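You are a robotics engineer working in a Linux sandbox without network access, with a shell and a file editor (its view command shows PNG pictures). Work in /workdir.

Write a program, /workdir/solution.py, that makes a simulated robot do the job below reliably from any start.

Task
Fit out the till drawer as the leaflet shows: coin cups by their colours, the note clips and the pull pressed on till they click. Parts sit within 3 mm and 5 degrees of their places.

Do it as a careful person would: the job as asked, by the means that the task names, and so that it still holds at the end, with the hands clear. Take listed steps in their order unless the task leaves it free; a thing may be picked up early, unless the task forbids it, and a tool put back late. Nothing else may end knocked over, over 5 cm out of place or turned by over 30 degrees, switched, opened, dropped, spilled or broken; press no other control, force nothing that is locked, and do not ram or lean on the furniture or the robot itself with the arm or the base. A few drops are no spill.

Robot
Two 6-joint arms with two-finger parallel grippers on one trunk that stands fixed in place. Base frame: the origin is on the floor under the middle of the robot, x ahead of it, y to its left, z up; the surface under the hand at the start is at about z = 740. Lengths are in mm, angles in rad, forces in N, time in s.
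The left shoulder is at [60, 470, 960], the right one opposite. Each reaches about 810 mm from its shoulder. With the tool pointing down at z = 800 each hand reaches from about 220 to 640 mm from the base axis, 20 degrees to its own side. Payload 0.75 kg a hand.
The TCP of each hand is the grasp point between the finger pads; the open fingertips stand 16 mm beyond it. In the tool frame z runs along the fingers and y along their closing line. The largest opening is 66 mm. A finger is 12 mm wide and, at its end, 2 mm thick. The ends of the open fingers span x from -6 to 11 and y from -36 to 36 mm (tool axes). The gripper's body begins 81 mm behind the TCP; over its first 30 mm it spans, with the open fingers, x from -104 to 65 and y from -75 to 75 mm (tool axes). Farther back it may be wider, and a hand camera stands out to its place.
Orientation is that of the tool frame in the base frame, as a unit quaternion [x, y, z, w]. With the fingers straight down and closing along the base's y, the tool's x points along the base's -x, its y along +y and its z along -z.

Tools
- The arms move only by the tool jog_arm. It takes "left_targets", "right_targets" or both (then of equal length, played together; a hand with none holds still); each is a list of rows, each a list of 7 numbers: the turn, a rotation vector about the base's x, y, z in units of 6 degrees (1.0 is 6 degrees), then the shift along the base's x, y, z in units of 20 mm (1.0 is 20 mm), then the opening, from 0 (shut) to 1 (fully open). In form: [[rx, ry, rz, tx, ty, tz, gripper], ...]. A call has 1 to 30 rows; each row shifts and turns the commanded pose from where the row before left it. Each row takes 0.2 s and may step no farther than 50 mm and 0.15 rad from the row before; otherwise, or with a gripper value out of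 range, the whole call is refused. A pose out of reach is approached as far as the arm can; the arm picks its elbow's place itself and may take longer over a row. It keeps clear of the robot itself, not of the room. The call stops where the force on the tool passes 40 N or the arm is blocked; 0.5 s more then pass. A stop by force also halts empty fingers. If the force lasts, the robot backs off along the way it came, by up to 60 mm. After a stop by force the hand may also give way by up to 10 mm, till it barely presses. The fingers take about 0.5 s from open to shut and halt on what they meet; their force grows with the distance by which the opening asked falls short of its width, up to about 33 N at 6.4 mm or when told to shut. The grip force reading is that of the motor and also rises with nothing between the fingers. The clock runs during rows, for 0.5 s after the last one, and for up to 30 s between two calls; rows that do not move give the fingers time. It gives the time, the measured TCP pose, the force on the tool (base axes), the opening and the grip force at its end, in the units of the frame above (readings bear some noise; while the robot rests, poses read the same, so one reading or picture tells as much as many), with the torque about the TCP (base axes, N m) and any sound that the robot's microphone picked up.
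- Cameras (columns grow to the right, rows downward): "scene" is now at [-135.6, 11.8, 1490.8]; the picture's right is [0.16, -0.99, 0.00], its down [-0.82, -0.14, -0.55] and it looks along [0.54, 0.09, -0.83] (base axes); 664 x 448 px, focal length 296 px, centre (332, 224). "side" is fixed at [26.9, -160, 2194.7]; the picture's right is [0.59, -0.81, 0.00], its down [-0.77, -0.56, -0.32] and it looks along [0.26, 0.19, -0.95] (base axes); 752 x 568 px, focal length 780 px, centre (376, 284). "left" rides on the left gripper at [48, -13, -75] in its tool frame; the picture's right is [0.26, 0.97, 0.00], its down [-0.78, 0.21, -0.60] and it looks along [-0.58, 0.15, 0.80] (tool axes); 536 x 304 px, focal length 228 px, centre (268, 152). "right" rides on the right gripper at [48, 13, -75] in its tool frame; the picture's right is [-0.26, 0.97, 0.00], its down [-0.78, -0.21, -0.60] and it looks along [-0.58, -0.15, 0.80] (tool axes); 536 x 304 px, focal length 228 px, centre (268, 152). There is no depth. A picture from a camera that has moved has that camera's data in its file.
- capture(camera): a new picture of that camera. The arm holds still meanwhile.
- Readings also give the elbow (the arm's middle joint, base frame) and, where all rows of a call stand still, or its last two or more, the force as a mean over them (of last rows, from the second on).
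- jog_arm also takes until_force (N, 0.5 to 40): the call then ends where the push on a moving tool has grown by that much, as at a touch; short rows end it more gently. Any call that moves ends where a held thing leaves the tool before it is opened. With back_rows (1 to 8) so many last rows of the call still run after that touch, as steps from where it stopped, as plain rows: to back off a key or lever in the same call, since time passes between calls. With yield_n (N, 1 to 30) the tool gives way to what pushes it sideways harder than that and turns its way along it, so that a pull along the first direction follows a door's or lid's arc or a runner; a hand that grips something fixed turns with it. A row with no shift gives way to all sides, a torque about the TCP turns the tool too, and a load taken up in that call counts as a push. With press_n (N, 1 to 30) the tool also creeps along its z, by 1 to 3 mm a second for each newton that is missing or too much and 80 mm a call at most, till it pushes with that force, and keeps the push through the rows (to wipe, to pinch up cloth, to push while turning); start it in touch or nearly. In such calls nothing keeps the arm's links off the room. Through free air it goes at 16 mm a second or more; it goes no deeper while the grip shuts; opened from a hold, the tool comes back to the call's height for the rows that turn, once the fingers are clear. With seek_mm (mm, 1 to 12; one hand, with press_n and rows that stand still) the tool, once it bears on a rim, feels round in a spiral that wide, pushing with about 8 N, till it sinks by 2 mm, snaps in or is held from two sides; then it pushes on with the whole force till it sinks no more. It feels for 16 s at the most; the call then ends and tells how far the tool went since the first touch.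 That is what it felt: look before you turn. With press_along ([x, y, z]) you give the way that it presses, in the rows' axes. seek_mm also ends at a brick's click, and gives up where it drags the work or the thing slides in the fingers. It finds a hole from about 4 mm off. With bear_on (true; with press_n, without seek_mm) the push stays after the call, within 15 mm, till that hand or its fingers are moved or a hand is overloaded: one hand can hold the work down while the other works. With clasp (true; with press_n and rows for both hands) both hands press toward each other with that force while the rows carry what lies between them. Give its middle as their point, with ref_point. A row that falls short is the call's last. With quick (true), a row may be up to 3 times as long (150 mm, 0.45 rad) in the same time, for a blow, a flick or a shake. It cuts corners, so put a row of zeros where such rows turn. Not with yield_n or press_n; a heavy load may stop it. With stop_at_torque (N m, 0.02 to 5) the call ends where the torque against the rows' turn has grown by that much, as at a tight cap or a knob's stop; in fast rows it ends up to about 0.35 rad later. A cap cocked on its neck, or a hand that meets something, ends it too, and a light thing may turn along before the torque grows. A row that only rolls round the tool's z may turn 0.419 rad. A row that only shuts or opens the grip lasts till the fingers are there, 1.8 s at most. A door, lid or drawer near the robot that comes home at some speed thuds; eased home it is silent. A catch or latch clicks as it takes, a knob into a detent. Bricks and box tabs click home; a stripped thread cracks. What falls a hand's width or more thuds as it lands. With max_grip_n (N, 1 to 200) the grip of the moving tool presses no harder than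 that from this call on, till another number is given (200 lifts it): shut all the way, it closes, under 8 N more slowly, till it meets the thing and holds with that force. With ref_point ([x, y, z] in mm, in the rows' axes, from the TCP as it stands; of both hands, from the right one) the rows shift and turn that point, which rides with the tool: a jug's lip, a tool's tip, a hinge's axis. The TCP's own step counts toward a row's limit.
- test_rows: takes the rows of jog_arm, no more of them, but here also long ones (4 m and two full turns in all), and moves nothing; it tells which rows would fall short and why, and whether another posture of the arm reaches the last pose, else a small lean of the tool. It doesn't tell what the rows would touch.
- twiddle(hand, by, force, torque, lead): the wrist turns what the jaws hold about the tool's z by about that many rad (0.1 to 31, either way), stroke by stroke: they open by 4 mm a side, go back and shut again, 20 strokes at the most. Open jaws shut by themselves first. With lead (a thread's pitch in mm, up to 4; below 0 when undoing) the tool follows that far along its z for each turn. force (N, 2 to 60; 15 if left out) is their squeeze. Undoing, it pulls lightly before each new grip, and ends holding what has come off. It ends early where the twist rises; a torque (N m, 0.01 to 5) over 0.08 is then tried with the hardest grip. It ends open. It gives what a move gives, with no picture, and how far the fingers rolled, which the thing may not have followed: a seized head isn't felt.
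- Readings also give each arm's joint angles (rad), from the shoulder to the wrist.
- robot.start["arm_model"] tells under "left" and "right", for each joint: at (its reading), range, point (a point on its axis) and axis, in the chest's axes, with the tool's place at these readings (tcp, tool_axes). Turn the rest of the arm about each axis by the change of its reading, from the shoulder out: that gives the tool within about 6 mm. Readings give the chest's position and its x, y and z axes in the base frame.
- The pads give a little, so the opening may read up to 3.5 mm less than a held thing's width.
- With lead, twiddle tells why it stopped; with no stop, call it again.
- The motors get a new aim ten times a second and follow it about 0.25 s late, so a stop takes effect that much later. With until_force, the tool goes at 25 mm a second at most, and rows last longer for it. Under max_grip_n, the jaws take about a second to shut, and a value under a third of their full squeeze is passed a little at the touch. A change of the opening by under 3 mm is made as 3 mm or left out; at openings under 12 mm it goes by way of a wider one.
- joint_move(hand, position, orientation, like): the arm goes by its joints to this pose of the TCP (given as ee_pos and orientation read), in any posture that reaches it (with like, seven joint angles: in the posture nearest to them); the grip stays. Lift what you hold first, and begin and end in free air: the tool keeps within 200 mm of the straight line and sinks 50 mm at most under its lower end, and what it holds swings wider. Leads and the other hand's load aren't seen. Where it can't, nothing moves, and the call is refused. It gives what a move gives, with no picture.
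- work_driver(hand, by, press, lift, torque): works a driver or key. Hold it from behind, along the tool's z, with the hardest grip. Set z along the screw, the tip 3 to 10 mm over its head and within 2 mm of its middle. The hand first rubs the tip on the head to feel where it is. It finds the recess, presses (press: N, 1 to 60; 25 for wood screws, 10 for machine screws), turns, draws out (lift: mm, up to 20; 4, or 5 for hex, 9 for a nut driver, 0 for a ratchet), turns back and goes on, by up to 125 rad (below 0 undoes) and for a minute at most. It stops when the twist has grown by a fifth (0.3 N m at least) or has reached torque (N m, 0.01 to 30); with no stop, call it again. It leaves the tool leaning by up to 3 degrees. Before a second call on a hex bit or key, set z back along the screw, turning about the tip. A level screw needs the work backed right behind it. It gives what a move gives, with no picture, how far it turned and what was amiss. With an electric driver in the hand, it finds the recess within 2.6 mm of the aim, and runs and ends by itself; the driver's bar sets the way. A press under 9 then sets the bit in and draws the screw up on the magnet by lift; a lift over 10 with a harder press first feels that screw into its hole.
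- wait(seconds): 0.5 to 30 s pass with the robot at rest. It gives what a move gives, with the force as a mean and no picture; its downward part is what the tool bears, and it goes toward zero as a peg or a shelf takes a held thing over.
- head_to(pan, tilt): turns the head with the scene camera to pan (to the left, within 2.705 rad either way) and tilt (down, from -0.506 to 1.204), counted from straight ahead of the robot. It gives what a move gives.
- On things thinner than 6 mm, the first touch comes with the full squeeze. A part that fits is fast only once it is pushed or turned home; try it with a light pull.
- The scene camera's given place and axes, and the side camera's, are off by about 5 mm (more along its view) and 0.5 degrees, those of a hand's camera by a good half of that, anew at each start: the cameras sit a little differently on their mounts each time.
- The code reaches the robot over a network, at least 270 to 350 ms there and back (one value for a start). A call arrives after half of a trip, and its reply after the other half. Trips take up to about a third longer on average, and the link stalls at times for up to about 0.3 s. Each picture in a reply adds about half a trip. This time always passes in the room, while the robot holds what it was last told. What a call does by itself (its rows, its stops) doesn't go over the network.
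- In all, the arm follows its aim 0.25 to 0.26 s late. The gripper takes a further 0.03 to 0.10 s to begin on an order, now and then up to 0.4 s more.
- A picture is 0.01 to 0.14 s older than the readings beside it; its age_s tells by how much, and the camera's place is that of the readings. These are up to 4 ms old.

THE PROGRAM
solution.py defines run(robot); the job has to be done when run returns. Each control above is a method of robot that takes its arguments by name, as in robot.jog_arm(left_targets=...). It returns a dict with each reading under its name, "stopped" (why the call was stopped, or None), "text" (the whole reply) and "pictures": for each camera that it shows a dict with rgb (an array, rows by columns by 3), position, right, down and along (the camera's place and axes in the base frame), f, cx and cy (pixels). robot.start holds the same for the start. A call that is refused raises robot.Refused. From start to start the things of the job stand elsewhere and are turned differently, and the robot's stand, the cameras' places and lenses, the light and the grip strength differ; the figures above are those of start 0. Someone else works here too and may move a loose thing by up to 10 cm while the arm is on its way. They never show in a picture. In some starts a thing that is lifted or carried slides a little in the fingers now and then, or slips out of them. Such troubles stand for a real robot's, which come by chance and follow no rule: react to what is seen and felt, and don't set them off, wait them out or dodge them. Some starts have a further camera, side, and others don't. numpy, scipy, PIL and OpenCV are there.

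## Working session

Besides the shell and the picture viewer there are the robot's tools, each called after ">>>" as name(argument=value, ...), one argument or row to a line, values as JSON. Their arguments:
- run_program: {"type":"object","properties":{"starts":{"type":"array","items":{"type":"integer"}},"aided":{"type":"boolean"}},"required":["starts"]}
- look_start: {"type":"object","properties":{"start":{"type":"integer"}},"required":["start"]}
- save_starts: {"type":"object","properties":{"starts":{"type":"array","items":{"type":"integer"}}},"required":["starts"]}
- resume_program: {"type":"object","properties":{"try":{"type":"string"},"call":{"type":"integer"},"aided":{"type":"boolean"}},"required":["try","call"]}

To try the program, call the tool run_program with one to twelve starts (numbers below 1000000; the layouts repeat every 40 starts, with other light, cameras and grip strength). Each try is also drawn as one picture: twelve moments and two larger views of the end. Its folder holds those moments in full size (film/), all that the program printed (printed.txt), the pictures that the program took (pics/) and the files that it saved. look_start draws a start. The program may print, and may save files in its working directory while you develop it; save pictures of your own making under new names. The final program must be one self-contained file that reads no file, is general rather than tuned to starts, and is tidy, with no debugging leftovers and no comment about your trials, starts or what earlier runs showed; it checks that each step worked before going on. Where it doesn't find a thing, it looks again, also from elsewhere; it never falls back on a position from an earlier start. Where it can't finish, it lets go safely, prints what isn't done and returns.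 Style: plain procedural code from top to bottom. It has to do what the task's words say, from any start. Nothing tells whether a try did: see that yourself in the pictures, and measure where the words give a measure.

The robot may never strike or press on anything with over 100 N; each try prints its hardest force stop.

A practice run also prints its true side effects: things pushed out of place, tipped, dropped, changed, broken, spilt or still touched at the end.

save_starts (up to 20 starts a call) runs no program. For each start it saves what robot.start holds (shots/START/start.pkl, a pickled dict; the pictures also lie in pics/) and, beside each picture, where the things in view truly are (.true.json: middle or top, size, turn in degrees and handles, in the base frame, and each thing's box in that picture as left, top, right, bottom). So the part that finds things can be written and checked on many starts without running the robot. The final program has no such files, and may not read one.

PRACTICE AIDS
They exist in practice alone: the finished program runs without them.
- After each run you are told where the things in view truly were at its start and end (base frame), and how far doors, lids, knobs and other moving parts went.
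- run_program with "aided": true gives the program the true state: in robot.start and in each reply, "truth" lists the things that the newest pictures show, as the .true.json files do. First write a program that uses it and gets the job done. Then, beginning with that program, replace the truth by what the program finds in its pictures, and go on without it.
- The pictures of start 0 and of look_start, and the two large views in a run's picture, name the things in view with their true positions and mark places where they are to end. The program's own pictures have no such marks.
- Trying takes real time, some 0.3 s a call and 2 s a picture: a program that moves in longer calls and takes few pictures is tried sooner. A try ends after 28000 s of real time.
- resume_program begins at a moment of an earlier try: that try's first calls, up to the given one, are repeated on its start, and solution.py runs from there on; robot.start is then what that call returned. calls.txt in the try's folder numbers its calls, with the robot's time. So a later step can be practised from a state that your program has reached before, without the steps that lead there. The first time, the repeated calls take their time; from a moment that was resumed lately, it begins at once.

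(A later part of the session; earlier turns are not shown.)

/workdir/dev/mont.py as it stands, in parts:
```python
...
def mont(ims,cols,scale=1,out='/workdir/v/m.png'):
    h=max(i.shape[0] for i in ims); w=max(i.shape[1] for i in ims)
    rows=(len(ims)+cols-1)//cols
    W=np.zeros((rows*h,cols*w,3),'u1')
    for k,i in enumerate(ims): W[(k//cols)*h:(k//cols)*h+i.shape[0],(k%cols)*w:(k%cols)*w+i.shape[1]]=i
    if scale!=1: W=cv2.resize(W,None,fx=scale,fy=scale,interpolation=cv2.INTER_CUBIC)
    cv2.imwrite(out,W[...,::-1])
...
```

>>> run_program(
  starts=[268,269,270,271,272,273,274,275,276,277,278,279],
  aided=false,
)

```text
start 268: the program ran to its end; ended at 2150 s after 1060 calls; force stops 0; side effects: none; picture: runs/059_start268/film.png
truly, at the start (base frame, mm): till drawer box middle [490.0, -132.0, 767.0], turned -97.0 degrees; long divider middle [428.0, -358.0, 757.0], turned -2.0 degrees; long divider middle [427.0, -396.0, 757.0], turned -2.0 degrees; short divider middle [425.0, -434.0, 757.0], turned -2.0 degrees; short divider middle [424.0, -472.0, 757.0], turned -2.0 degrees; short divider middle [422.0, -510.0, 757.0], turned -2.0 degrees; oak front middle [430.0, -315.0, 767.0], turned 178.0 degrees; coin cup middle [406.0, 259.0, 760.0], turned -99.0 degrees; coin cup middle [374.0, 345.0, 760.0], turned 68.0 degrees; coin cup middle [413.0, 124.0, 760.0], turned -130.0 degrees; coin cup middle [348.0, 190.0, 760.0], turned -85.0 degrees; coin cup middle [419.0, 432.0, 760.0], turned 12.0 degrees; coin cup middle [296.0, 253.0, 760.0], turned -86.0 degrees; coin cup middle [309.0, 103.0, 760.0], turned -99.0 degrees; coin cup middle [504.0, 173.0, 760.0], turned 81.0 degrees; brass pull middle [303.0, 12.0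, 748.0], turned -74.0 degrees
truly, at the end (base frame, mm): till drawer box middle [421.0, -99.0, 767.0], turned -82.0 degrees; long divider middle [341.0, -110.0, 761.0], turned 98.0 degrees; long divider middle [396.0, -102.0, 761.0], turned 98.0 degrees; short divider middle [437.0, -169.0, 761.0], turned 8.0 degrees; short divider middle [416.0, -26.0, 761.0], turned 8.0 degrees; short divider middle [427.0, -97.0, 761.0], turned 8.0 degrees; oak front middle [317.0, -114.0, 771.0], turned -82.0 degrees; coin cup middle [350.0, 17.0, 768.0], turned -82.0 degrees; coin cup middle [360.0, -54.0, 768.0], turned 98.0 degrees; coin cup middle [355.0, -16.0, 768.0], turned -82.0 degrees; coin cup middle [376.0, -157.0, 768.0], turned -82.0 degrees; coin cup middle [365.0, -86.0, 768.0], turned 98.0 degrees; coin cup middle [371.0, -125.0, 768.0], turned 98.0 degrees; coin cup middle [386.0, -229.0, 768.0], turned -82.0 degrees; coin cup middle [381.0, -196.0, 768.0], turned 98.0 degrees; brass pull middle [304.0, -116.0, 771.0], turned -82.0 degrees
Trouble: no way to take a note clip and get it to its place
The till drawer is fitted out.

start 269: the program ran to its end; ended at 2007 s after 977 calls; force stops 0; side effects: none; picture: runs/059_start269/film.png
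truly, at the start (base frame, mm): till drawer box middle [450.0, -124.0, 767.0], turned 7.0 degrees; long divider middle [374.0, -365.0, 757.0], turned -2.0 degrees; long divider middle [373.0, -403.0, 757.0], turned -2.0 degrees; short divider middle [372.0, -441.0, 757.0], turned -2.0 degrees; short divider middle [370.0, -479.0, 757.0], turned -2.0 degrees; short divider middle [369.0, -517.0, 757.0], turned -2.0 degrees; oak front middle [376.0, -323.0, 767.0], turned 178.0 degrees; coin cup middle [382.0, 282.0, 760.0], turned -135.0 degrees; coin cup middle [263.0, 362.0, 760.0], turned 91.0 degrees; coin cup middle [392.0, 69.0, 760.0], turned 10.0 degrees; coin cup middle [258.0, 182.0, 760.0], turned 44.0 degrees; coin cup middle [376.0, 362.0, 760.0], turned 30.0 degrees; coin cup middle [298.0, 293.0, 760.0], turned -111.0 degrees; coin cup middle [308.0, 102.0, 760.0], turned -111.0 degrees; coin cup middle [356.0, 178.0, 760.0], turned -119.0 degrees; brass pull middle [235.0, -130.0, 748.0], turned -73.0 degrees
truly, at the end (base frame, mm): till drawer box middle [465.0, -111.0, 767.0], turned 7.0 degrees; long divider middle [474.0, -192.0, 761.0], turned 7.0 degrees; long divider middle [467.0, -136.0, 761.0], turned 7.0 degrees; short divider middle [535.0, -97.0, 761.0], turned 97.0 degrees; short divider middle [464.0, -105.0, 761.0], turned 97.0 degrees; short divider middle [392.0, -114.0, 761.0], turned 97.0 degrees; oak front middle [477.0, -215.0, 771.0], turned 7.0 degrees; coin cup middle [418.0, -170.0, 768.0], turned -173.0 degrees; coin cup middle [379.0, -175.0, 768.0], turned -173.0 degrees; coin cup middle [347.0, -179.0, 768.0], turned -173.0 degrees; coin cup middle [522.0, -158.0, 768.0], turned 7.0 degrees; coin cup middle [450.0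, -167.0, 768.0], turned -173.0 degrees; coin cup middle [489.0, -162.0, 768.0], turned 7.0 degrees; coin cup middle [594.0, -149.0, 768.0], turned -173.0 degrees; coin cup middle [562.0, -153.0, 768.0], turned -173.0 degrees; brass pull middle [479.0, -228.0, 771.0], turned 7.0 degrees
The till drawer is fitted out.

start 270: the program ran to its end; ended at 1739 s after 844 calls; force stops 0; side effects: none; picture: runs/059_start270/film.png
truly, at the start (base frame, mm): till drawer box middle [418.0, -21.0, 767.0], turned -101.0 degrees; long divider middle [369.0, -268.0, 757.0], turned -5.0 degrees; long divider middle [365.0, -306.0, 757.0], turned -5.0 degrees; short divider middle [362.0, -344.0, 757.0], turned -5.0 degrees; short divider middle [359.0, -382.0, 757.0], turned -5.0 degrees; short divider middle [355.0, -420.0, 757.0], turned -5.0 degrees; oak front middle [373.0, -225.0, 767.0], turned 175.0 degrees; coin cup middle [463.0, 389.0, 760.0], turned 17.0 degrees; coin cup middle [304.0, 437.0, 760.0], turned 42.0 degrees; coin cup middle [399.0, 194.0, 760.0], turned -3.0 degrees; coin cup middle [387.0, 323.0, 760.0], turned -94.0 degrees; coin cup middle [379.0, 437.0, 760.0], turned 165.0 degrees; coin cup middle [290.0, 352.0, 760.0], turned -104.0 degrees; coin cup middle [305.0, 195.0, 760.0], turned -113.0 degrees; coin cup middle [284.0, 280.0, 760.0], turned -123.0 degrees; brass pull middle [255.0, 57.0, 748.0], turned -92.0 degrees
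truly, at the end (base frame, mm): till drawer box middle [425.0, -9.0, 767.0], turned -78.0 degrees; long divider middle [345.0, -25.0, 761.0], turned 102.0 degrees; long divider middle [400.0, -14.0, 761.0], turned -78.0 degrees; short divider middle [416.0, 63.0, 761.0], turned 12.0 degrees; short divider middle [445.0, -78.0, 761.0], turned 11.0 degrees; short divider middle [430.0, -8.0, 761.0], turned 11.0 degrees; oak front middle [322.0, -30.0, 771.0], turned -78.0 degrees; coin cup middle [347.0, 102.0, 768.0], turned -78.0 degrees; coin cup middle [354.0, 71.0, 768.0], turned -78.0 degrees; coin cup middle [362.0, 32.0, 768.0], turned -78.0 degrees; coin cup middle [376.0, -38.0, 768.0], turned -78.0 degrees; coin cup middle [368.0, 0.0, 768.0], turned 102.0 degrees; coin cup middle [383.0, -70.0, 768.0], turned 102.0 degrees; coin cup middle [397.0, -142.0, 768.0], turned -78.0 degrees; coin cup middle [391.0, -109.0, 768.0], turned -78.0 degrees; brass pull middle [309.0, -32.0, 771.0], turned -78.0 degrees
Trouble: the yellow cup is not where it was
The till drawer is fitted out.

start 271: the program ran to its end; ended at 2007 s after 973 calls; force stops 0; side effects: none; picture: runs/059_start271/film.png
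truly, at the start (base frame, mm): till drawer box middle [520.0, -126.0, 767.0], turned 4.0 degrees; long divider middle [464.0, -354.0, 757.0], turned 4.0 degrees; long divider middle [467.0, -392.0, 757.0], turned 4.0 degrees; short divider middle [469.0, -430.0, 757.0], turned 4.0 degrees; short divider middle [472.0, -468.0, 757.0], turned 4.0 degrees; short divider middle [474.0, -506.0, 757.0], turned 4.0 degrees; oak front middle [462.0, -311.0, 767.0], turned -176.0 degrees; coin cup middle [378.0, 241.0, 760.0], turned -80.0 degrees; coin cup middle [290.0, 323.0, 760.0], turned -74.0 degrees; coin cup middle [419.0, 61.0, 760.0], turned 119.0 degrees; coin cup middle [285.0, 170.0, 760.0], turned -101.0 degrees; coin cup middle [268.0, 417.0, 760.0], turned -68.0 degrees; coin cup middle [292.0, 245.0, 760.0], turned -124.0 degrees; coin cup middle [302.0, 57.0, 760.0], turned -168.0 degrees; coin cup middle [424.0, 147.0, 760.0], turned -148.0 degrees; brass pull middle [356.0, 38.0, 748.0], turned -85.0 degrees
truly, at the end (base frame, mm): till drawer box middle [445.0, -123.0, 767.0], turned 10.0 degrees; long divider middle [449.0, -148.0, 761.0], turned 10.0 degrees; long divider middle [459.0, -203.0, 761.0], turned 10.0 degrees; short divider middle [515.0, -104.0, 761.0], turned 100.0 degrees; short divider middle [444.0, -117.0, 761.0], turned 100.0 degrees; short divider middle [373.0, -130.0, 761.0], turned 100.0 degrees; oak front middle [464.0, -226.0, 771.0], turned 10.0 degrees; coin cup middle [402.0, -185.0, 768.0], turned -170.0 degrees; coin cup middle [363.0, -192.0, 768.0], turned 10.0 degrees; coin cup middle [332.0, -198.0, 768.0], turned -170.0 degrees; coin cup middle [434.0, -179.0, 768.0], turned -170.0 degrees; coin cup middle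 [505.0, -166.0, 768.0], turned -170.0 degrees; coin cup middle [473.0, -172.0, 768.0], turned 10.0 degrees; coin cup middle [577.0, -153.0, 768.0], turned -170.0 degrees; coin cup middle [544.0, -159.0, 768.0], turned 10.0 degrees; brass pull middle [466.0, -239.0, 771.0], turned 10.0 degrees
The till drawer is fitted out.

start 272: the program ran to its end; ended at 2183 s after 1075 calls; force stops 0; side effects: none; picture: runs/059_start272/film.png
truly, at the start (base frame, mm): till drawer box middle [510.0, -25.0, 767.0], turned 90.0 degrees; long divider middle [502.0, -288.0, 757.0], turned 1.0 degrees; long divider middle [503.0, -326.0, 757.0], turned 1.0 degrees; short divider middle [503.0, -364.0, 757.0], turned 1.0 degrees; short divider middle [504.0, -402.0, 757.0], turned 1.0 degrees; short divider middle [504.0, -440.0, 757.0], turned 1.0 degrees; oak front middle [501.0, -245.0, 767.0], turned -179.0 degrees; coin cup middle [435.0, 317.0, 760.0], turned -7.0 degrees; coin cup middle [367.0, 402.0, 760.0], turned 85.0 degrees; coin cup middle [510.0, 192.0, 760.0], turned -125.0 degrees; coin cup middle [371.0, 237.0, 760.0], turned -85.0 degrees; coin cup middle [509.0, 408.0, 760.0], turned -112.0 degrees; coin cup middle [364.0, 306.0, 760.0], turned 92.0 degrees; coin cup middle [352.0, 181.0, 760.0], turned -79.0 degrees; coin cup middle [443.0, 252.0, 760.0], turned -98.0 degrees; brass pull middle [349.0, 35.0, 748.0], turned -83.0 degrees
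truly, at the end (base frame, mm): till drawer box middle [430.0, 155.0, 767.0], turned 101.0 degrees; long divider middle [454.0, 160.0, 761.0], turned 101.0 degrees; long divider middle [509.0, 170.0, 761.0], turned 101.0 degrees; short divider middle [424.0, 154.0, 761.0], turned -169.0 degrees; short divider middle [410.0, 224.0, 761.0], turned -169.0 degrees; short divider middle [438.0, 83.0, 761.0], turned -169.0 degrees; oak front middle [533.0, 174.0, 771.0], turned 101.0 degrees; coin cup middle [505.0, 44.0, 768.0], turned -79.0 degrees; coin cup middle [499.0, 76.0, 768.0], turned -79.0 degrees; coin cup middle [492.0, 113.0, 768.0], turned 101.0 degrees; coin cup middle [472.0, 216.0, 768.0], turned 101.0 degrees; coin cup middle [485.0, 145.0, 768.0], turned -79.0 degrees; coin cup middle [478.0, 184.0, 768.0], turned -79.0 degrees; coin cup middle [458.0, 287.0, 768.0], turned -79.0 degrees; coin cup middle [465.0, 255.0, 768.0], turned 101.0 degrees; brass pull middle [546.0, 177.0, 771.0], turned 101.0 degrees
Trouble: the fingers met something on the way to the note clip
The till drawer is fitted out.

start 273: the program ran to its end; ended at 2861 s after 1299 calls; force stops 0; side effects: none; picture: runs/059_start273/film.png
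truly, at the start (base frame, mm): till drawer box middle [613.0, -66.0, 767.0], turned 102.0 degrees; long divider middle [539.0, -322.0, 757.0], turned 0.0 degrees; long divider middle [539.0, -360.0, 757.0], turned 0.0 degrees; short divider middle [548.0, -398.0, 757.0], turned 0.0 degrees; short divider middle [539.0, -436.0, 757.0], turned 0.0 degrees; short divider middle [539.0, -474.0, 757.0], turned 0.0 degrees; oak front middle [539.0, -279.0, 767.0], turned -180.0 degrees; coin cup middle [528.0, 287.0, 760.0], turned 122.0 degrees; coin cup middle [427.0, 381.0, 760.0], turned 91.0 degrees; coin cup middle [502.0, 151.0, 760.0], turned -94.0 degrees; coin cup middle [399.0, 192.0, 760.0], turned -78.0 degrees; coin cup middle [513.0, 421.0, 760.0], turned 139.0 degrees; coin cup middle [397.0, 288.0, 760.0], turned -58.0 degrees; coin cup middle [405.0, 16.0, 760.0], turned 116.0 degrees; coin cup middle [394.0, 134.0, 760.0], turned -105.0 degrees; brass pull middle [421.0, -71.0, 748.0], turned -99.0 degrees
truly, at the end (base frame, mm): till drawer box middle [474.0, -48.0, 767.0], turned 94.0 degrees; long divider middle [499.0, -46.0, 761.0], turned 94.0 degrees; long divider middle [555.0, -42.0, 761.0], turned 94.0 degrees; short divider middle [464.0, 24.0, 761.0], turned -176.0 degrees; short divider middle [468.0, -48.0, 761.0], turned -176.0 degrees; short divider middle [473.0, -120.0, 761.0], turned -176.0 degrees; oak front middle [579.0, -40.0, 771.0], turned 94.0 degrees; coin cup middle [536.0, -168.0, 768.0], turned -86.0 degrees; coin cup middle [534.0, -136.0, 768.0], turned 94.0 degrees; coin cup middle [531.0, -97.0, 768.0], turned 94.0 degrees; coin cup middle [523.0, 8.0, 768.0], turned 94.0 degrees; coin cup middle [526.0, -25.0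, 768.0], turned 94.0 degrees; coin cup middle [528.0, -65.0, 768.0], turned -86.0 degrees; coin cup middle [519.0, 81.0, 768.0], turned 94.0 degrees; coin cup middle [521.0, 48.0, 768.0], turned -86.0 degrees; brass pull middle [478.0, -549.0, 748.0], turned 156.0 degrees
Trouble: the fingers met something on the way to the red cup
Trouble: the fingers did not close on the red cup as they should
Trouble: no way to take a note clip and get it to its place
Trouble: the note clip can be neither taken nor shifted
Trouble: no way to take a note clip and get it to its place
Trouble: the note clip can be neither taken nor shifted
Trouble: no way to take a note clip and get it to its place
Trouble: the note clip can be neither taken nor shifted
Trouble: no way to take a note clip and get it to its place
Trouble: the note clip can be neither taken nor shifted
Trouble: no way to take a note clip and get it to its place
Trouble: the note clip can be neither taken nor shifted
Trouble: no way to take a note clip and get it to its place
Trouble: the note clip can be neither taken nor shifted
Trouble: no way to take a note clip and get it to its place
Trouble: the note clip can be neither taken nor shifted
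Trouble: no way to take a note clip and get it to its place
Trouble: the note clip can be neither taken nor shifted
Trouble: no way to take a note clip and get it to its place
Trouble: the note clip can be neither taken nor shifted
Trouble: no way to take a note clip and get it to its place
Trouble: the note clip can be neither taken nor shifted
Trouble: no way to take a note clip and get it to its place
Trouble: the note clip can be neither taken nor shifted
Trouble: no way to take a note clip and get it to its place
Trouble: the note clip can be neither taken nor shifted
Trouble: no way to take a note clip and get it to its place
Trouble: the note clip can be neither taken nor shifted
Trouble: no way to take a note clip and get it to its place
Trouble: the note clip can be neither taken nor shifted
Trouble: no way to take a note clip and get it to its place
Trouble: the note clip can be neither taken nor shifted
Trouble: no way to take a note clip and get it to its place
Trouble: the note clip can be neither taken nor shifted
Trouble: no way to take a note clip and get it to its place
Not done: note clip, pull

start 274: the program ran to its end; ended at 1942 s after 961 calls; force stops 0; side effects: none; picture: runs/059_start274/film.png
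truly, at the start (base frame, mm): till drawer box middle [443.0, -33.0, 767.0], turned -99.0 degrees; long divider middle [356.0, -265.0, 757.0], turned -7.0 degrees; long divider middle [351.0, -303.0, 757.0], turned -7.0 degrees; short divider middle [347.0, -341.0, 757.0], turned -7.0 degrees; short divider middle [342.0, -378.0, 757.0], turned -7.0 degrees; short divider middle [338.0, -416.0, 757.0], turned -7.0 degrees; oak front middle [360.0, -222.0, 767.0], turned 173.0 degrees; coin cup middle [404.0, 337.0, 760.0], turned 108.0 degrees; coin cup middle [332.0, 354.0, 760.0], turned 20.0 degrees; coin cup middle [384.0, 221.0, 760.0], turned -105.0 degrees; coin cup middle [278.0, 254.0, 760.0], turned -101.0 degrees; coin cup middle [415.0, 423.0, 760.0], turned 54.0 degrees; coin cup middle [266.0, 352.0, 760.0], turned 149.0 degrees; coin cup middle [229.0, 165.0, 760.0], turned 173.0 degrees; coin cup middle [357.0, 276.0, 760.0], turned -98.0 degrees; brass pull middle [277.0, 100.0, 748.0], turned -89.0 degrees
truly, at the end (base frame, mm): till drawer box middle [422.0, -18.0, 767.0], turned -99.0 degrees; long divider middle [341.0, -6.0, 761.0], turned 81.0 degrees; long divider middle [397.0, -14.0, 761.0], turned 81.0 degrees; short divider middle [417.0, -90.0, 761.0], turned -9.0 degrees; short divider middle [428.0, -18.0, 761.0], turned -9.0 degrees; short divider middle [438.0, 53.0, 761.0], turned -9.0 degrees; oak front middle [318.0, -2.0, 771.0], turned -99.0 degrees; coin cup middle [382.0, 81.0, 768.0], turned 82.0 degrees; coin cup middle [388.0, 113.0, 768.0], turned -99.0 degrees; coin cup middle [377.0, 42.0, 768.0], turned -99.0 degrees; coin cup middle [367.0, -29.0, 768.0], turned 82.0 degrees; coin cup middle [362.0, -60.0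, 768.0], turned 82.0 degrees; coin cup middle [372.0, 10.0, 768.0], turned 82.0 degrees; coin cup middle [356.0, -100.0, 768.0], turned -99.0 degrees; coin cup middle [351.0, -133.0, 768.0], turned -98.0 degrees; brass pull middle [305.0, 0.0, 771.0], turned -99.0 degrees
The till drawer is fitted out.

start 275: the program ran to its end; ended at 2015 s after 979 calls; force stops 0; side effects: none; picture: runs/059_start275/film.png
truly, at the start (base frame, mm): till drawer box middle [500.0, -4.0, 767.0], turned 103.0 degrees; long divider middle [400.0, -247.0, 757.0], turned 0.0 degrees; long divider middle [400.0, -285.0, 757.0], turned 0.0 degrees; short divider middle [400.0, -323.0, 757.0], turned 0.0 degrees; short divider middle [400.0, -361.0, 757.0], turned 0.0 degrees; short divider middle [400.0, -399.0, 757.0], turned 0.0 degrees; oak front middle [400.0, -204.0, 767.0], turned -180.0 degrees; coin cup middle [293.0, 225.0, 760.0], turned -79.0 degrees; coin cup middle [254.0, 412.0, 760.0], turned -106.0 degrees; coin cup middle [309.0, 144.0, 760.0], turned 95.0 degrees; coin cup middle [282.0, 294.0, 760.0], turned -69.0 degrees; coin cup middle [388.0, 447.0, 760.0], turned -112.0 degrees; coin cup middle [369.0, 383.0, 760.0], turned -97.0 degrees; coin cup middle [274.0, 52.0, 760.0], turned 52.0 degrees; coin cup middle [376.0, 276.0, 760.0], turned -89.0 degrees; brass pull middle [270.0, -34.0, 748.0], turned -87.0 degrees
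truly, at the end (base frame, mm): till drawer box middle [377.0, 28.0, 767.0], turned 102.0 degrees; long divider middle [456.0, 44.0, 761.0], turned -78.0 degrees; long divider middle [402.0, 33.0, 761.0], turned -78.0 degrees; short divider middle [357.0, 97.0, 761.0], turned -168.0 degrees; short divider middle [372.0, 27.0, 761.0], turned -168.0 degrees; short divider middle [386.0, -44.0, 761.0], turned -168.0 degrees; oak front middle [480.0, 50.0, 771.0], turned 102.0 degrees; coin cup middle [448.0, -51.0, 768.0], turned 102.0 degrees; coin cup middle [455.0, -83.0, 768.0], turned -78.0 degrees; coin cup middle [440.0, -13.0, 768.0], turned -78.0 degrees; coin cup middle [433.0, 20.0, 768.0], turned 102.0 degrees; coin cup middle [425.0, 57.0, 768.0], turned 102.0 degrees; coin cup middle [418.0, 89.0, 768.0], turned -78.0 degrees; coin cup middle [403.0, 161.0, 768.0], turned 102.0 degrees; coin cup middle [410.0, 129.0, 768.0], turned -78.0 degrees; brass pull middle [493.0, 52.0, 771.0], turned 102.0 degrees
Trouble: the fingers met something on the way to the note clip
The till drawer is fitted out.

start 276: the program ran to its end; ended at 2228 s after 1112 calls; force stops 0; side effects: none; picture: runs/059_start276/film.png
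truly, at the start (base frame, mm): till drawer box middle [477.0, -21.0, 767.0], turned -80.0 degrees; long divider middle [476.0, -251.0, 757.0], turned 4.0 degrees; long divider middle [479.0, -289.0, 757.0], turned 4.0 degrees; short divider middle [482.0, -327.0, 757.0], turned 4.0 degrees; short divider middle [485.0, -364.0, 757.0], turned 4.0 degrees; short divider middle [488.0, -402.0, 757.0], turned 4.0 degrees; oak front middle [472.0, -208.0, 767.0], turned -176.0 degrees; coin cup middle [438.0, 358.0, 760.0], turned 85.0 degrees; coin cup middle [269.0, 471.0, 760.0], turned 92.0 degrees; coin cup middle [369.0, 207.0, 760.0], turned -70.0 degrees; coin cup middle [283.0, 297.0, 760.0], turned -79.0 degrees; coin cup middle [382.0, 433.0, 760.0], turned -161.0 degrees; coin cup middle [287.0, 366.0, 760.0], turned 120.0 degrees; coin cup middle [296.0, 179.0, 760.0], turned -33.0 degrees; coin cup middle [381.0, 288.0, 760.0], turned 15.0 degrees; brass pull middle [304.0, 0.0, 748.0], turned -87.0 degrees
truly, at the end (base frame, mm): till drawer box middle [445.0, -11.0, 767.0], turned -75.0 degrees; long divider middle [366.0, -32.0, 761.0], turned 105.0 degrees; long divider middle [420.0, -17.0, 761.0], turned 105.0 degrees; short divider middle [432.0, 61.0, 761.0], turned 15.0 degrees; short divider middle [450.0, -9.0, 761.0], turned 15.0 degrees; short divider middle [469.0, -79.0, 761.0], turned 15.0 degrees; oak front middle [343.0, -38.0, 771.0], turned -75.0 degrees; coin cup middle [369.0, 64.0, 768.0], turned 105.0 degrees; coin cup middle [379.0, 26.0, 768.0], turned 105.0 degrees; coin cup middle [361.0, 96.0, 768.0], turned -75.0 degrees; coin cup middle [407.0, -75.0, 768.0], turned 105.0 degrees; coin cup middle [388.0, -5.0, 768.0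], turned 105.0 degrees; coin cup middle [398.0, -43.0, 768.0], turned -75.0 degrees; coin cup middle [417.0, -113.0, 768.0], turned 105.0 degrees; coin cup middle [426.0, -145.0, 768.0], turned -75.0 degrees; brass pull middle [330.0, -41.0, 771.0], turned 105.0 degrees
Trouble: the red cup is not where it was
The till drawer is fitted out.

start 277: the program ran to its end; ended at 1920 s after 914 calls; force stops 0; side effects: none; picture: runs/059_start277/film.png
truly, at the start (base frame, mm): till drawer box middle [514.0, -41.0, 767.0], turned -85.0 degrees; long divider middle [511.0, -280.0, 757.0], turned 5.0 degrees; long divider middle [514.0, -318.0, 757.0], turned 5.0 degrees; short divider middle [517.0, -356.0, 757.0], turned 5.0 degrees; short divider middle [520.0, -393.0, 757.0], turned 5.0 degrees; short divider middle [523.0, -431.0, 757.0], turned 5.0 degrees; oak front middle [507.0, -237.0, 767.0], turned -175.0 degrees; coin cup middle [458.0, 324.0, 760.0], turned -165.0 degrees; coin cup middle [307.0, 399.0, 760.0], turned 109.0 degrees; coin cup middle [401.0, 181.0, 760.0], turned -53.0 degrees; coin cup middle [339.0, 251.0, 760.0], turned -93.0 degrees; coin cup middle [510.0, 484.0, 760.0], turned 113.0 degrees; coin cup middle [385.0, 344.0, 760.0], turned 32.0 degrees; coin cup middle [324.0, 181.0, 760.0], turned 42.0 degrees; coin cup middle [455.0, 254.0, 760.0], turned -78.0 degrees; brass pull middle [348.0, 87.0, 748.0], turned -92.0 degrees
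truly, at the end (base frame, mm): till drawer box middle [469.0, -33.0, 767.0], turned -68.0 degrees; long divider middle [394.0, -63.0, 761.0], turned 112.0 degrees; long divider middle [446.0, -42.0, 761.0], turned 112.0 degrees; short divider middle [447.0, 36.0, 761.0], turned 22.0 degrees; short divider middle [474.0, -30.0, 761.0], turned 22.0 degrees; short divider middle [502.0, -97.0, 761.0], turned 22.0 degrees; oak front middle [372.0, -72.0, 771.0], turned -68.0 degrees; coin cup middle [384.0, 32.0, 768.0], turned 112.0 degrees; coin cup middle [399.0, -4.0, 768.0], turned 112.0 degrees; coin cup middle [372.0, 62.0, 768.0], turned -68.0 degrees; coin cup middle [411.0, -34.0, 768.0], turned -68.0 degrees; coin cup middle [439.0, -100.0, 768.0], turned 112.0 degrees; coin cup middle [427.0, -71.0, 768.0], turned 112.0 degrees; coin cup middle [467.0, -167.0, 768.0], turned -68.0 degrees; coin cup middle [454.0, -137.0, 768.0], turned -68.0 degrees; brass pull middle [360.0, -77.0, 771.0], turned 112.0 degrees
Trouble: the fingers met something on the way to the pull
The till drawer is fitted out.

start 278: the program ran to its end; ended at 2004 s after 980 calls; force stops 0; side effects: none; picture: runs/059_start278/film.png
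truly, at the start (base frame, mm): till drawer box middle [470.0, -80.0, 767.0], turned -86.0 degrees; long divider middle [437.0, -338.0, 757.0], turned 1.0 degrees; long divider middle [438.0, -376.0, 757.0], turned 1.0 degrees; short divider middle [439.0, -414.0, 757.0], turned 1.0 degrees; short divider middle [439.0, -452.0, 757.0], turned 1.0 degrees; short divider middle [440.0, -490.0, 757.0], turned 1.0 degrees; oak front middle [436.0, -295.0, 767.0], turned -179.0 degrees; coin cup middle [365.0, 271.0, 760.0], turned -117.0 degrees; coin cup middle [260.0, 420.0, 760.0], turned 41.0 degrees; coin cup middle [379.0, 117.0, 760.0], turned 107.0 degrees; coin cup middle [277.0, 171.0, 760.0], turned 97.0 degrees; coin cup middle [395.0, 405.0, 760.0], turned 159.0 degrees; coin cup middle [287.0, 302.0, 760.0], turned -70.0 degrees; coin cup middle [296.0, 46.0, 760.0], turned 0.0 degrees; coin cup middle [384.0, 182.0, 760.0], turned -109.0 degrees; brass pull middle [275.0, -159.0, 748.0], turned -102.0 degrees
truly, at the end (base frame, mm): till drawer box middle [433.0, -72.0, 767.0], turned -69.0 degrees; long divider middle [357.0, -101.0, 761.0], turned 111.0 degrees; long divider middle [409.0, -81.0, 761.0], turned 111.0 degrees; short divider middle [463.0, -138.0, 761.0], turned 20.0 degrees; short divider middle [438.0, -70.0, 761.0], turned 20.0 degrees; short divider middle [413.0, -3.0, 761.0], turned 20.0 degrees; oak front middle [334.0, -109.0, 771.0], turned -69.0 degrees; coin cup middle [350.0, -5.0, 768.0], turned -69.0 degrees; coin cup middle [364.0, -41.0, 768.0], turned 111.0 degrees; coin cup middle [339.0, 25.0, 768.0], turned 110.0 degrees; coin cup middle [375.0, -72.0, 768.0], turned 111.0 degrees; coin cup middle [389.0,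 -109.0, 768.0], turned 110.0 degrees; coin cup middle [401.0, -139.0, 768.0], turned 110.0 degrees; coin cup middle [415.0, -177.0, 768.0], turned -70.0 degrees; coin cup middle [426.0, -207.0, 768.0], turned -70.0 degrees; brass pull middle [322.0, -113.0, 771.0], turned -69.0 degrees
Trouble: a hand cannot reach that far
Trouble: the fingers met something on the way to the note clip
Trouble: the fingers did not close on the note clip as they should
Trouble: a part slipped out of the fingers
The till drawer is fitted out.

start 279: the program ran to its end; ended at 1968 s after 950 calls; force stops 0; side effects: none; picture: runs/059_start279/film.png
truly, at the start (base frame, mm): till drawer box middle [506.0, -18.0, 767.0], turned -100.0 degrees; long divider middle [451.0, -260.0, 757.0], turned 2.0 degrees; long divider middle [452.0, -298.0, 757.0], turned 2.0 degrees; short divider middle [454.0, -336.0, 757.0], turned 2.0 degrees; short divider middle [456.0, -374.0, 757.0], turned 2.0 degrees; short divider middle [457.0, -412.0, 757.0], turned 2.0 degrees; oak front middle [449.0, -217.0, 767.0], turned -178.0 degrees; coin cup middle [382.0, 332.0, 760.0], turned -79.0 degrees; coin cup middle [284.0, 454.0, 760.0], turned -15.0 degrees; coin cup middle [490.0, 249.0, 760.0], turned -29.0 degrees; coin cup middle [295.0, 268.0, 760.0], turned -73.0 degrees; coin cup middle [403.0, 441.0, 760.0], turned 167.0 degrees; coin cup middle [290.0, 367.0, 760.0], turned 175.0 degrees; coin cup middle [346.0, 183.0, 760.0], turned -89.0 degrees; coin cup middle [418.0, 202.0, 760.0], turned -100.0 degrees; brass pull middle [292.0, 2.0, 748.0], turned -93.0 degrees
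truly, at the end (base frame, mm): till drawer box middle [444.0, 10.0, 767.0], turned -77.0 degrees; long divider middle [420.0, 4.0, 761.0], turned 103.0 degrees; long divider middle [365.0, -9.0, 761.0], turned 103.0 degrees; short divider middle [433.0, 81.0, 761.0], turned 13.0 degrees; short divider middle [466.0, -59.0, 761.0], turned 14.0 degrees; short divider middle [450.0, 11.0, 761.0], turned 13.0 degrees; oak front middle [342.0, -15.0, 771.0], turned -77.0 degrees; coin cup middle [380.0, 48.0, 768.0], turned -77.0 degrees; coin cup middle [371.0, 86.0, 768.0], turned -77.0 degrees; coin cup middle [363.0, 118.0, 768.0], turned -76.0 degrees; coin cup middle [404.0, -54.0, 768.0], turned 104.0 degrees; coin cup middle [388.0, 17.0, 768.0], turned 103.0 degrees; coin cup middle [397.0, -23.0, 768.0], turned -77.0 degrees; coin cup middle [414.0, -93.0, 768.0], turned -76.0 degrees; coin cup middle [421.0, -124.0, 768.0], turned -77.0 degrees; brass pull middle [329.0, -18.0, 771.0], turned -77.0 degrees
The till drawer is fitted out.
```

View /workdir/runs/059_start273/film.png

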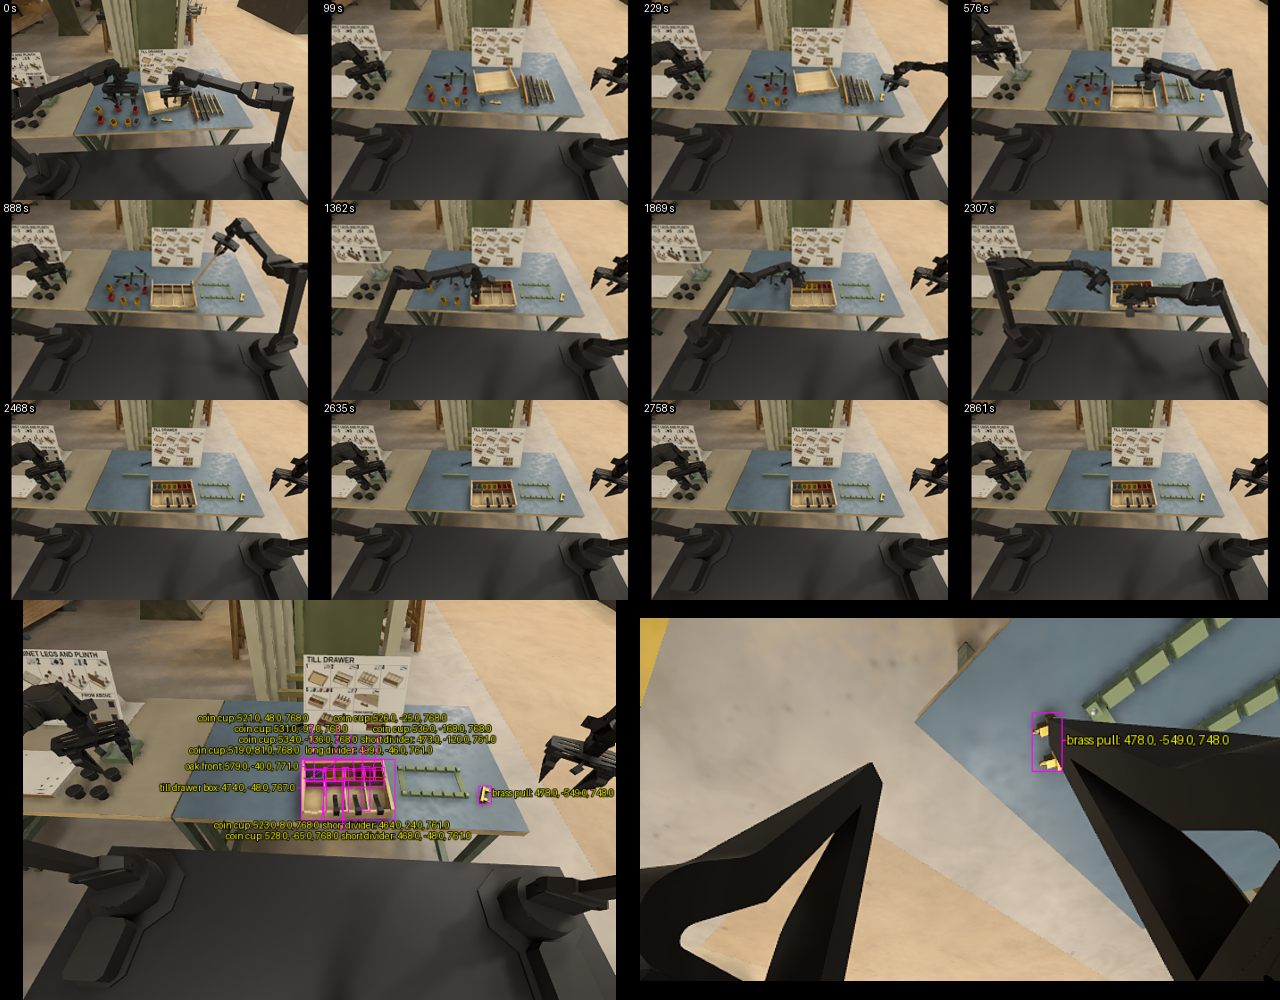

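```bash
cd /workdir; ls runs/059_start273 runs/059_start273/film; ls runs/059_start273/pics | wc -l; ls runs/059_start273/pics | tail -12; tail -5 runs/059_start273/calls.txt | cut -c1-200; python3 -c "
from PIL import Image; import glob
for f in sorted(glob.glob('runs/059_start273/film/*')): print(f, Image.open(f).size)"; cat dev/mont.py
```

```text
runs/059_start273:
calls.txt
film
film.png
pics
printed.txt
solution.py

runs/059_start273/film:
00_0s.png
01_99s.png
02_229s.png
03_576s.png
04_888s.png
05_1362s.png
06_1869s.png
07_2307s.png
08_2468s.png
09_2635s.png
10_2758s.png
11_2861s.png
890
980_left.json
980_left.png
984_left.json
984_left.png
989_left.json
989_left.png
992_left.json
992_left.png
997_left.json
997_left.png
999_left.json
999_left.png
1295 2842.5 s capture
1296 2853.0 s jog_arm
1297 2854.2 s jog_arm
1298 2854.5 s capture
1299 2860.7 s jog_arm
runs/059_start273/film/00_0s.png (640, 400)
runs/059_start273/film/01_99s.png (640, 400)
runs/059_start273/film/02_229s.png (640, 400)
runs/059_start273/film/03_576s.png (640, 400)
runs/059_start273/film/04_888s.png (640, 400)
runs/059_start273/film/05_1362s.png (640, 400)
runs/059_start273/film/06_1869s.png (640, 400)
runs/059_start273/film/07_2307s.png (640, 400)
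runs/059_start273/film/08_2468s.png (640, 400)
runs/059_start273/film/09_2635s.png (640, 400)
runs/059_start273/film/10_2758s.png (640, 400)
runs/059_start273/film/11_2861s.png (640, 400)
import pickle,sys,cv2,numpy as np
def mont(ims,cols,scale=1,out='/workdir/v/m.png'):
    h=max(i.shape[0] for i in ims); w=max(i.shape[1] for i in ims)
    rows=(len(ims)+cols-1)//cols
    W=np.zeros((rows*h,cols*w,3),'u1')
    for k,i in enumerate(ims): W[(k//cols)*h:(k//cols)*h+i.shape[0],(k%cols)*w:(k%cols)*w+i.shape[1]]=i
    if scale!=1: W=cv2.resize(W,None,fx=scale,fy=scale,interpolation=cv2.INTER_CUBIC)
    cv2.imwrite(out,W[...,::-1])
if __name__=='__main__':
    L=pickle.load(open(sys.argv[1],'rb')); cols=int(sys.argv[2]); sc=float(sys.argv[3]); flip=int(sys.argv[4]); ims=[]
    for k in map(int,sys.argv[5:]):
        i=L[k]['rgb']
        if flip: i=i[::-1,::-1]
        i=np.ascontiguousarray(i); cv2.putText(i,str(k),(3,14),0,.5,(255,0,255),1); ims.append(i)
    mont(ims,cols,sc)
```

```bash
cd /workdir/dev && python3 - <<'E'
from mont import *
import glob,os
d='/workdir/runs/059_start273'
T={int(l.split()[0]):float(l.split()[1]) for l in open(d+'/calls.txt') if l[0].isdigit()}
sc=sorted((int(os.path.basename(f).split('_')[0]),f) for f in glob.glob(d+'/pics/*_scene.png'))
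print([(c,T.get(c)) for c,f in sc])
ims=[]
for c,f in sc[1:13]:
    i=cv2.imread(f)[...,::-1][90:260,190:450].copy(); i=cv2.resize(i,None,fx=1.7,fy=1.7,interpolation=cv2.INTER_CUBIC); cv2.putText(i,'%d %.0f'%(c,T.get(c,0)),(3,14),0,.5,(255,0,255),1); ims.append(i)
mont(ims,3)
E
```

```text
[(0, None), (5, 10.2), (6, 18.6), (26, 64.6), (45, 105.7), (59, 136.2), (78, 181.5), (90, 206.6), (196, 412.6), (203, 425.9), (207, 433.0), (211, 437.0), (214, 440.6), (219, 454.0), (1207, 2585.4), (1217, 2611.1), (1225, 2638.8), (1233, 2667.5), (1243, 2697.0), (1251, 2722.1), (1259, 2743.9), (1268, 2767.2), (1280, 2800.5), (1288, 2824.8), (1299, 2860.7), (1309, None), (1321, None), (1329, None), (1339, None), (1350, None), (1358, None)]
```

View /workdir/v/m.png

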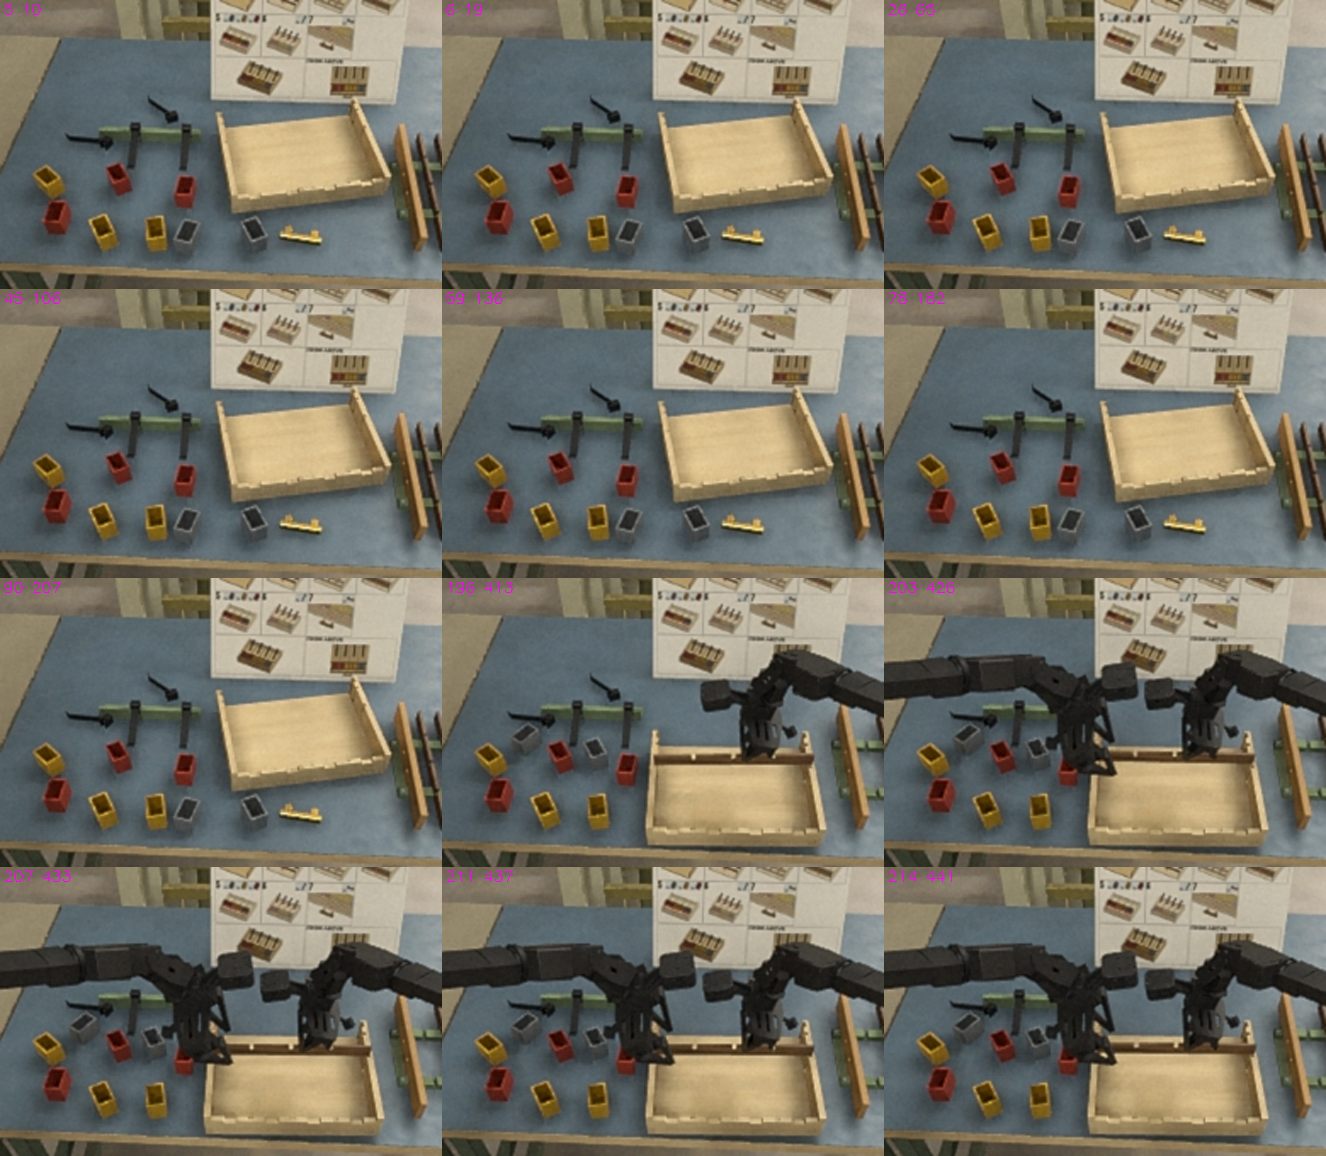

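```bash
cd /workdir/dev && python3 - <<'E'
from mont import *
import glob,os,json
d='/workdir/runs/059_start273'
fs=sorted((int(os.path.basename(f).split('_')[0]),f) for f in glob.glob(d+'/pics/*.png'))
sel=[(c,f) for c,f in fs if 1150<=c<=1212]
print([(c,os.path.basename(f)[5:6]) for c,f in sel])
ims=[]
for c,f in sel[-16:]:
    i=cv2.imread(f)[...,::-1].copy()
    if 'scene' in f: i=cv2.resize(i[90:242,190:458],None,fx=2,fy=2,interpolation=cv2.INTER_CUBIC)
    i=cv2.resize(i,None,fx=.7,fy=.7); cv2.putText(i,os.path.basename(f),(3,14),0,.5,(255,0,255),1); ims.append(i)
mont(ims,4)
E
sed -n 1100,1160p ../runs/059_start273/calls.txt | tr '\n' ';'; awk '/STEP 17/{f=1} /STEP 18/{f=0} f' ../runs/058_start233/trace.txt | grep -v "  fit\|truth\|way round" | head -20 | cut -c1-160
```

```text
[(1156, 'r'), (1158, 'r'), (1160, 'l'), (1162, 'r'), (1163, 'l'), (1165, 'r'), (1166, 'l'), (1168, 'r'), (1170, 'r'), (1175, 'r'), (1176, 'l'), (1181, 'r'), (1182, 'l'), (1184, 'r'), (1185, 'l'), (1192, 'r'), (1196, 'l'), (1207, 's'), (1209, 'l'), (1211, 'l')]
1100 2292.4 s jog_arm;1101 2292.7 s capture;1102 2293.3 s capture;1103 2296.1 s jog_arm;1104 2296.4 s capture;1105 2299.3 s jog_arm;1106 2299.6 s capture;1107 2306.7 s jog_arm;1108 2312.7 s jog_arm;1109 2314.1 s jog_arm;1110 2314.4 s capture;1111 2315.0 s capture;1112 2316.8 s jog_arm;1113 2323.6 s jog_arm;1114 2329.6 s jog_arm;1115 2331.1 s jog_arm;1116 2331.3 s capture;1117 2332.0 s capture;1118 2335.2 s jog_arm;1119 2335.5 s capture;1120 2336.1 s capture;1121 2339.3 s jog_arm;1122 2341.7 s jog_arm;1123 2342.9 s jog_arm;1124 2344.1 s jog_arm;1125 2345.9 s jog_arm;1126 2347.7 s jog_arm;1127 2347.9 s capture;1128 2349.3 s joint_move;1129 2355.8 s jog_arm;1130 2360.0 s jog_arm;1131 2360.2 s capture;1132 2371.8 s jog_arm;1133 2373.6 s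 jog_arm;1134 2376.2 s jog_arm;1135 2378.0 s jog_arm;1136 2379.2 s jog_arm;1137 2380.6 s jog_arm;1138 2385.0 s jog_arm;1139 2386.6 s jog_arm;1140 2388.6 s jog_arm;1141 2392.3 s jog_arm;1142 2392.6 s capture;1143 2396.0 s jog_arm;1144 2396.3 s capture;1145 2404.0 s jog_arm;1146 2404.3 s capture;1147 2406.1 s jog_arm;1148 2406.4 s capture;1149 2411.9 s jog_arm;1150 2413.6 s jog_arm;1151 2419.8 s jog_arm;1152 2420.1 s capture;1153 2423.7 s jog_arm;1154 2424.0 s capture;1155 2431.2 s jog_arm;1156 2431.5 s capture;1157 2434.2 s jog_arm;1158 2434.4 s capture;1159 2443.1 s jog_arm;1160 2443.4 s capture;1040 2171 STEP 17 note clip cpu 102 real 3493
1040 2171 pick cost inf ['note clip', 'left'] [np.int64(0), 1]
1040 2171 TROUBLE no way to take a note clip and get it to its place
1043 2178 MARK NUDGE [ 2. 70.  0.] 45.46
1054 2208   finds scene {}
1056 2212   finds left {}
1056 2212   finds left {'note clip': [0.79, 0.62, 0.62, 0.6]}
1056 2212   detect note clip 0.79 [740. 282. 750.] True
1058 2218   confirmed note clip 0.74
1058 2218 pick cost inf ['note clip', 'left'] [np.int64(0), 1]
1058 2218 TROUBLE no way to take a note clip and get it to its place
1060 2223 MARK NUDGE [ 0. 36.  0.] 29.22
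1071 2253   finds scene {}
1073 2257   finds left {}
1073 2257   finds left {'note clip': [0.76, 0.69, 0.68, 0.65]}
1073 2257   detect note clip 0.76 [747. 319. 750.] True
1075 2264   confirmed note clip 0.77
1075 2264 pick cost 13.17 ['note clip', 'left'] [np.int64(115), 13]
1083 2280 closed left note clip 16.4 15.1
1084 2282 direct [inf]
```

View /workdir/v/m.png

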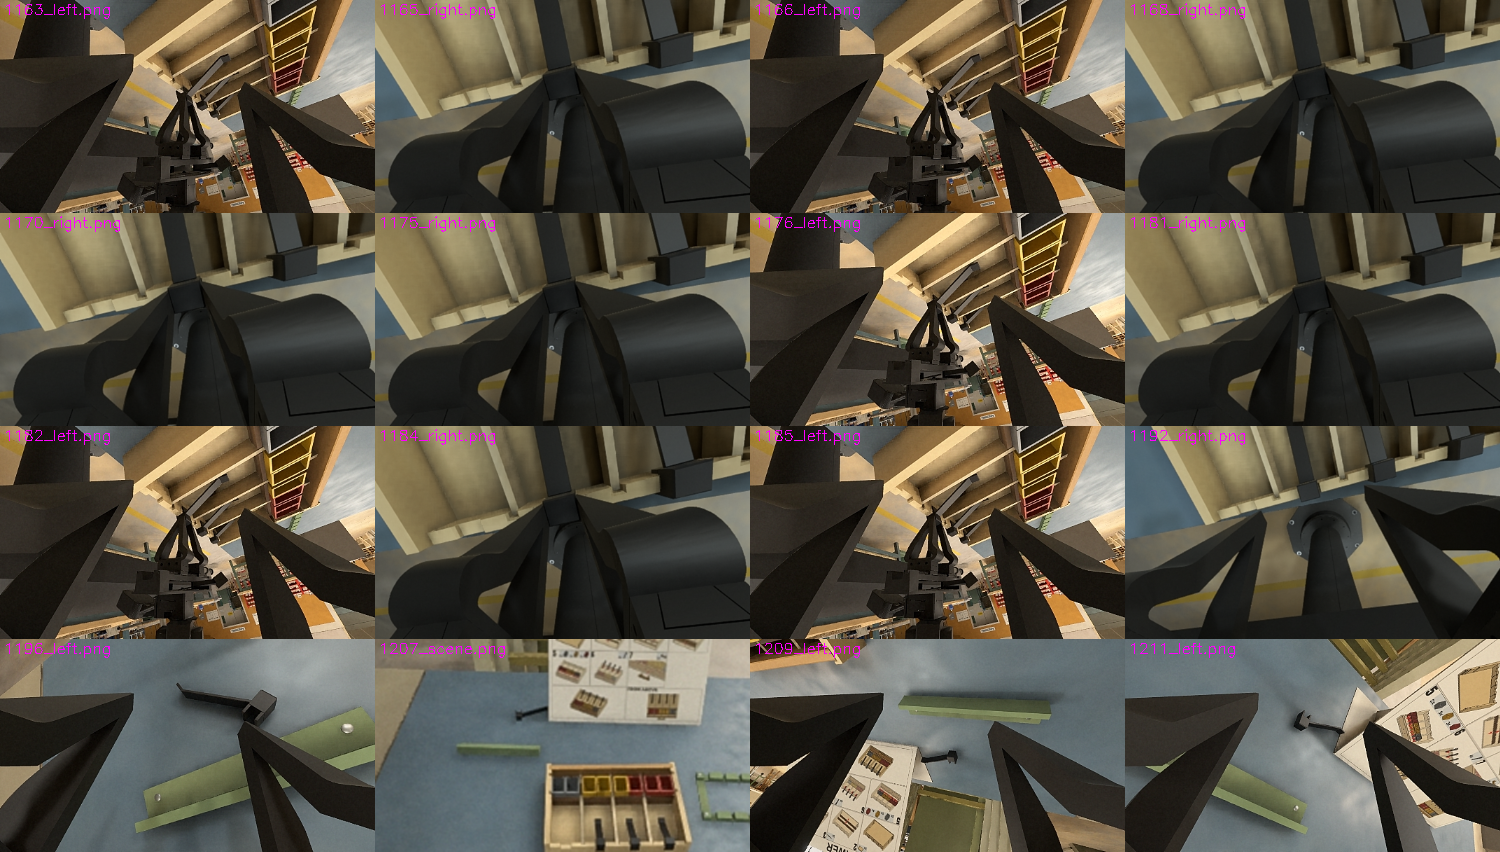

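```bash
cd /workdir/dev && cat > ends.py <<'E'
from mont import *
import glob,os,sys
ims=[]
for d in sorted(glob.glob('/workdir/runs/%s*'%sys.argv[1])):
    f=sorted(glob.glob(d+'/film/*.png'))[-1]; i=cv2.imread(f)[...,::-1].copy()
    h=cv2.cvtColor(i,cv2.COLOR_RGB2HSV).astype(int)
    red=((h[...,0]<6)|(h[...,0]>174))&(h[...,1]>140)&(h[...,2]>40); red[:110]=0; red[290:]=0; red[:,:200]=0; red[:,470:]=0
    y,x=np.median(np.argwhere(red),0).astype(int) if red.any() else (190,340)
    c=cv2.resize(i[y-55:y+55,x-95:x+95],None,fx=2.6,fy=2.6,interpolation=cv2.INTER_CUBIC); cv2.putText(c,d[-3:],(3,16),0,.6,(255,0,255),2); ims.append(c)
mont(ims,3)
E
python3 ends.py 059
```

```text
(no output)
```

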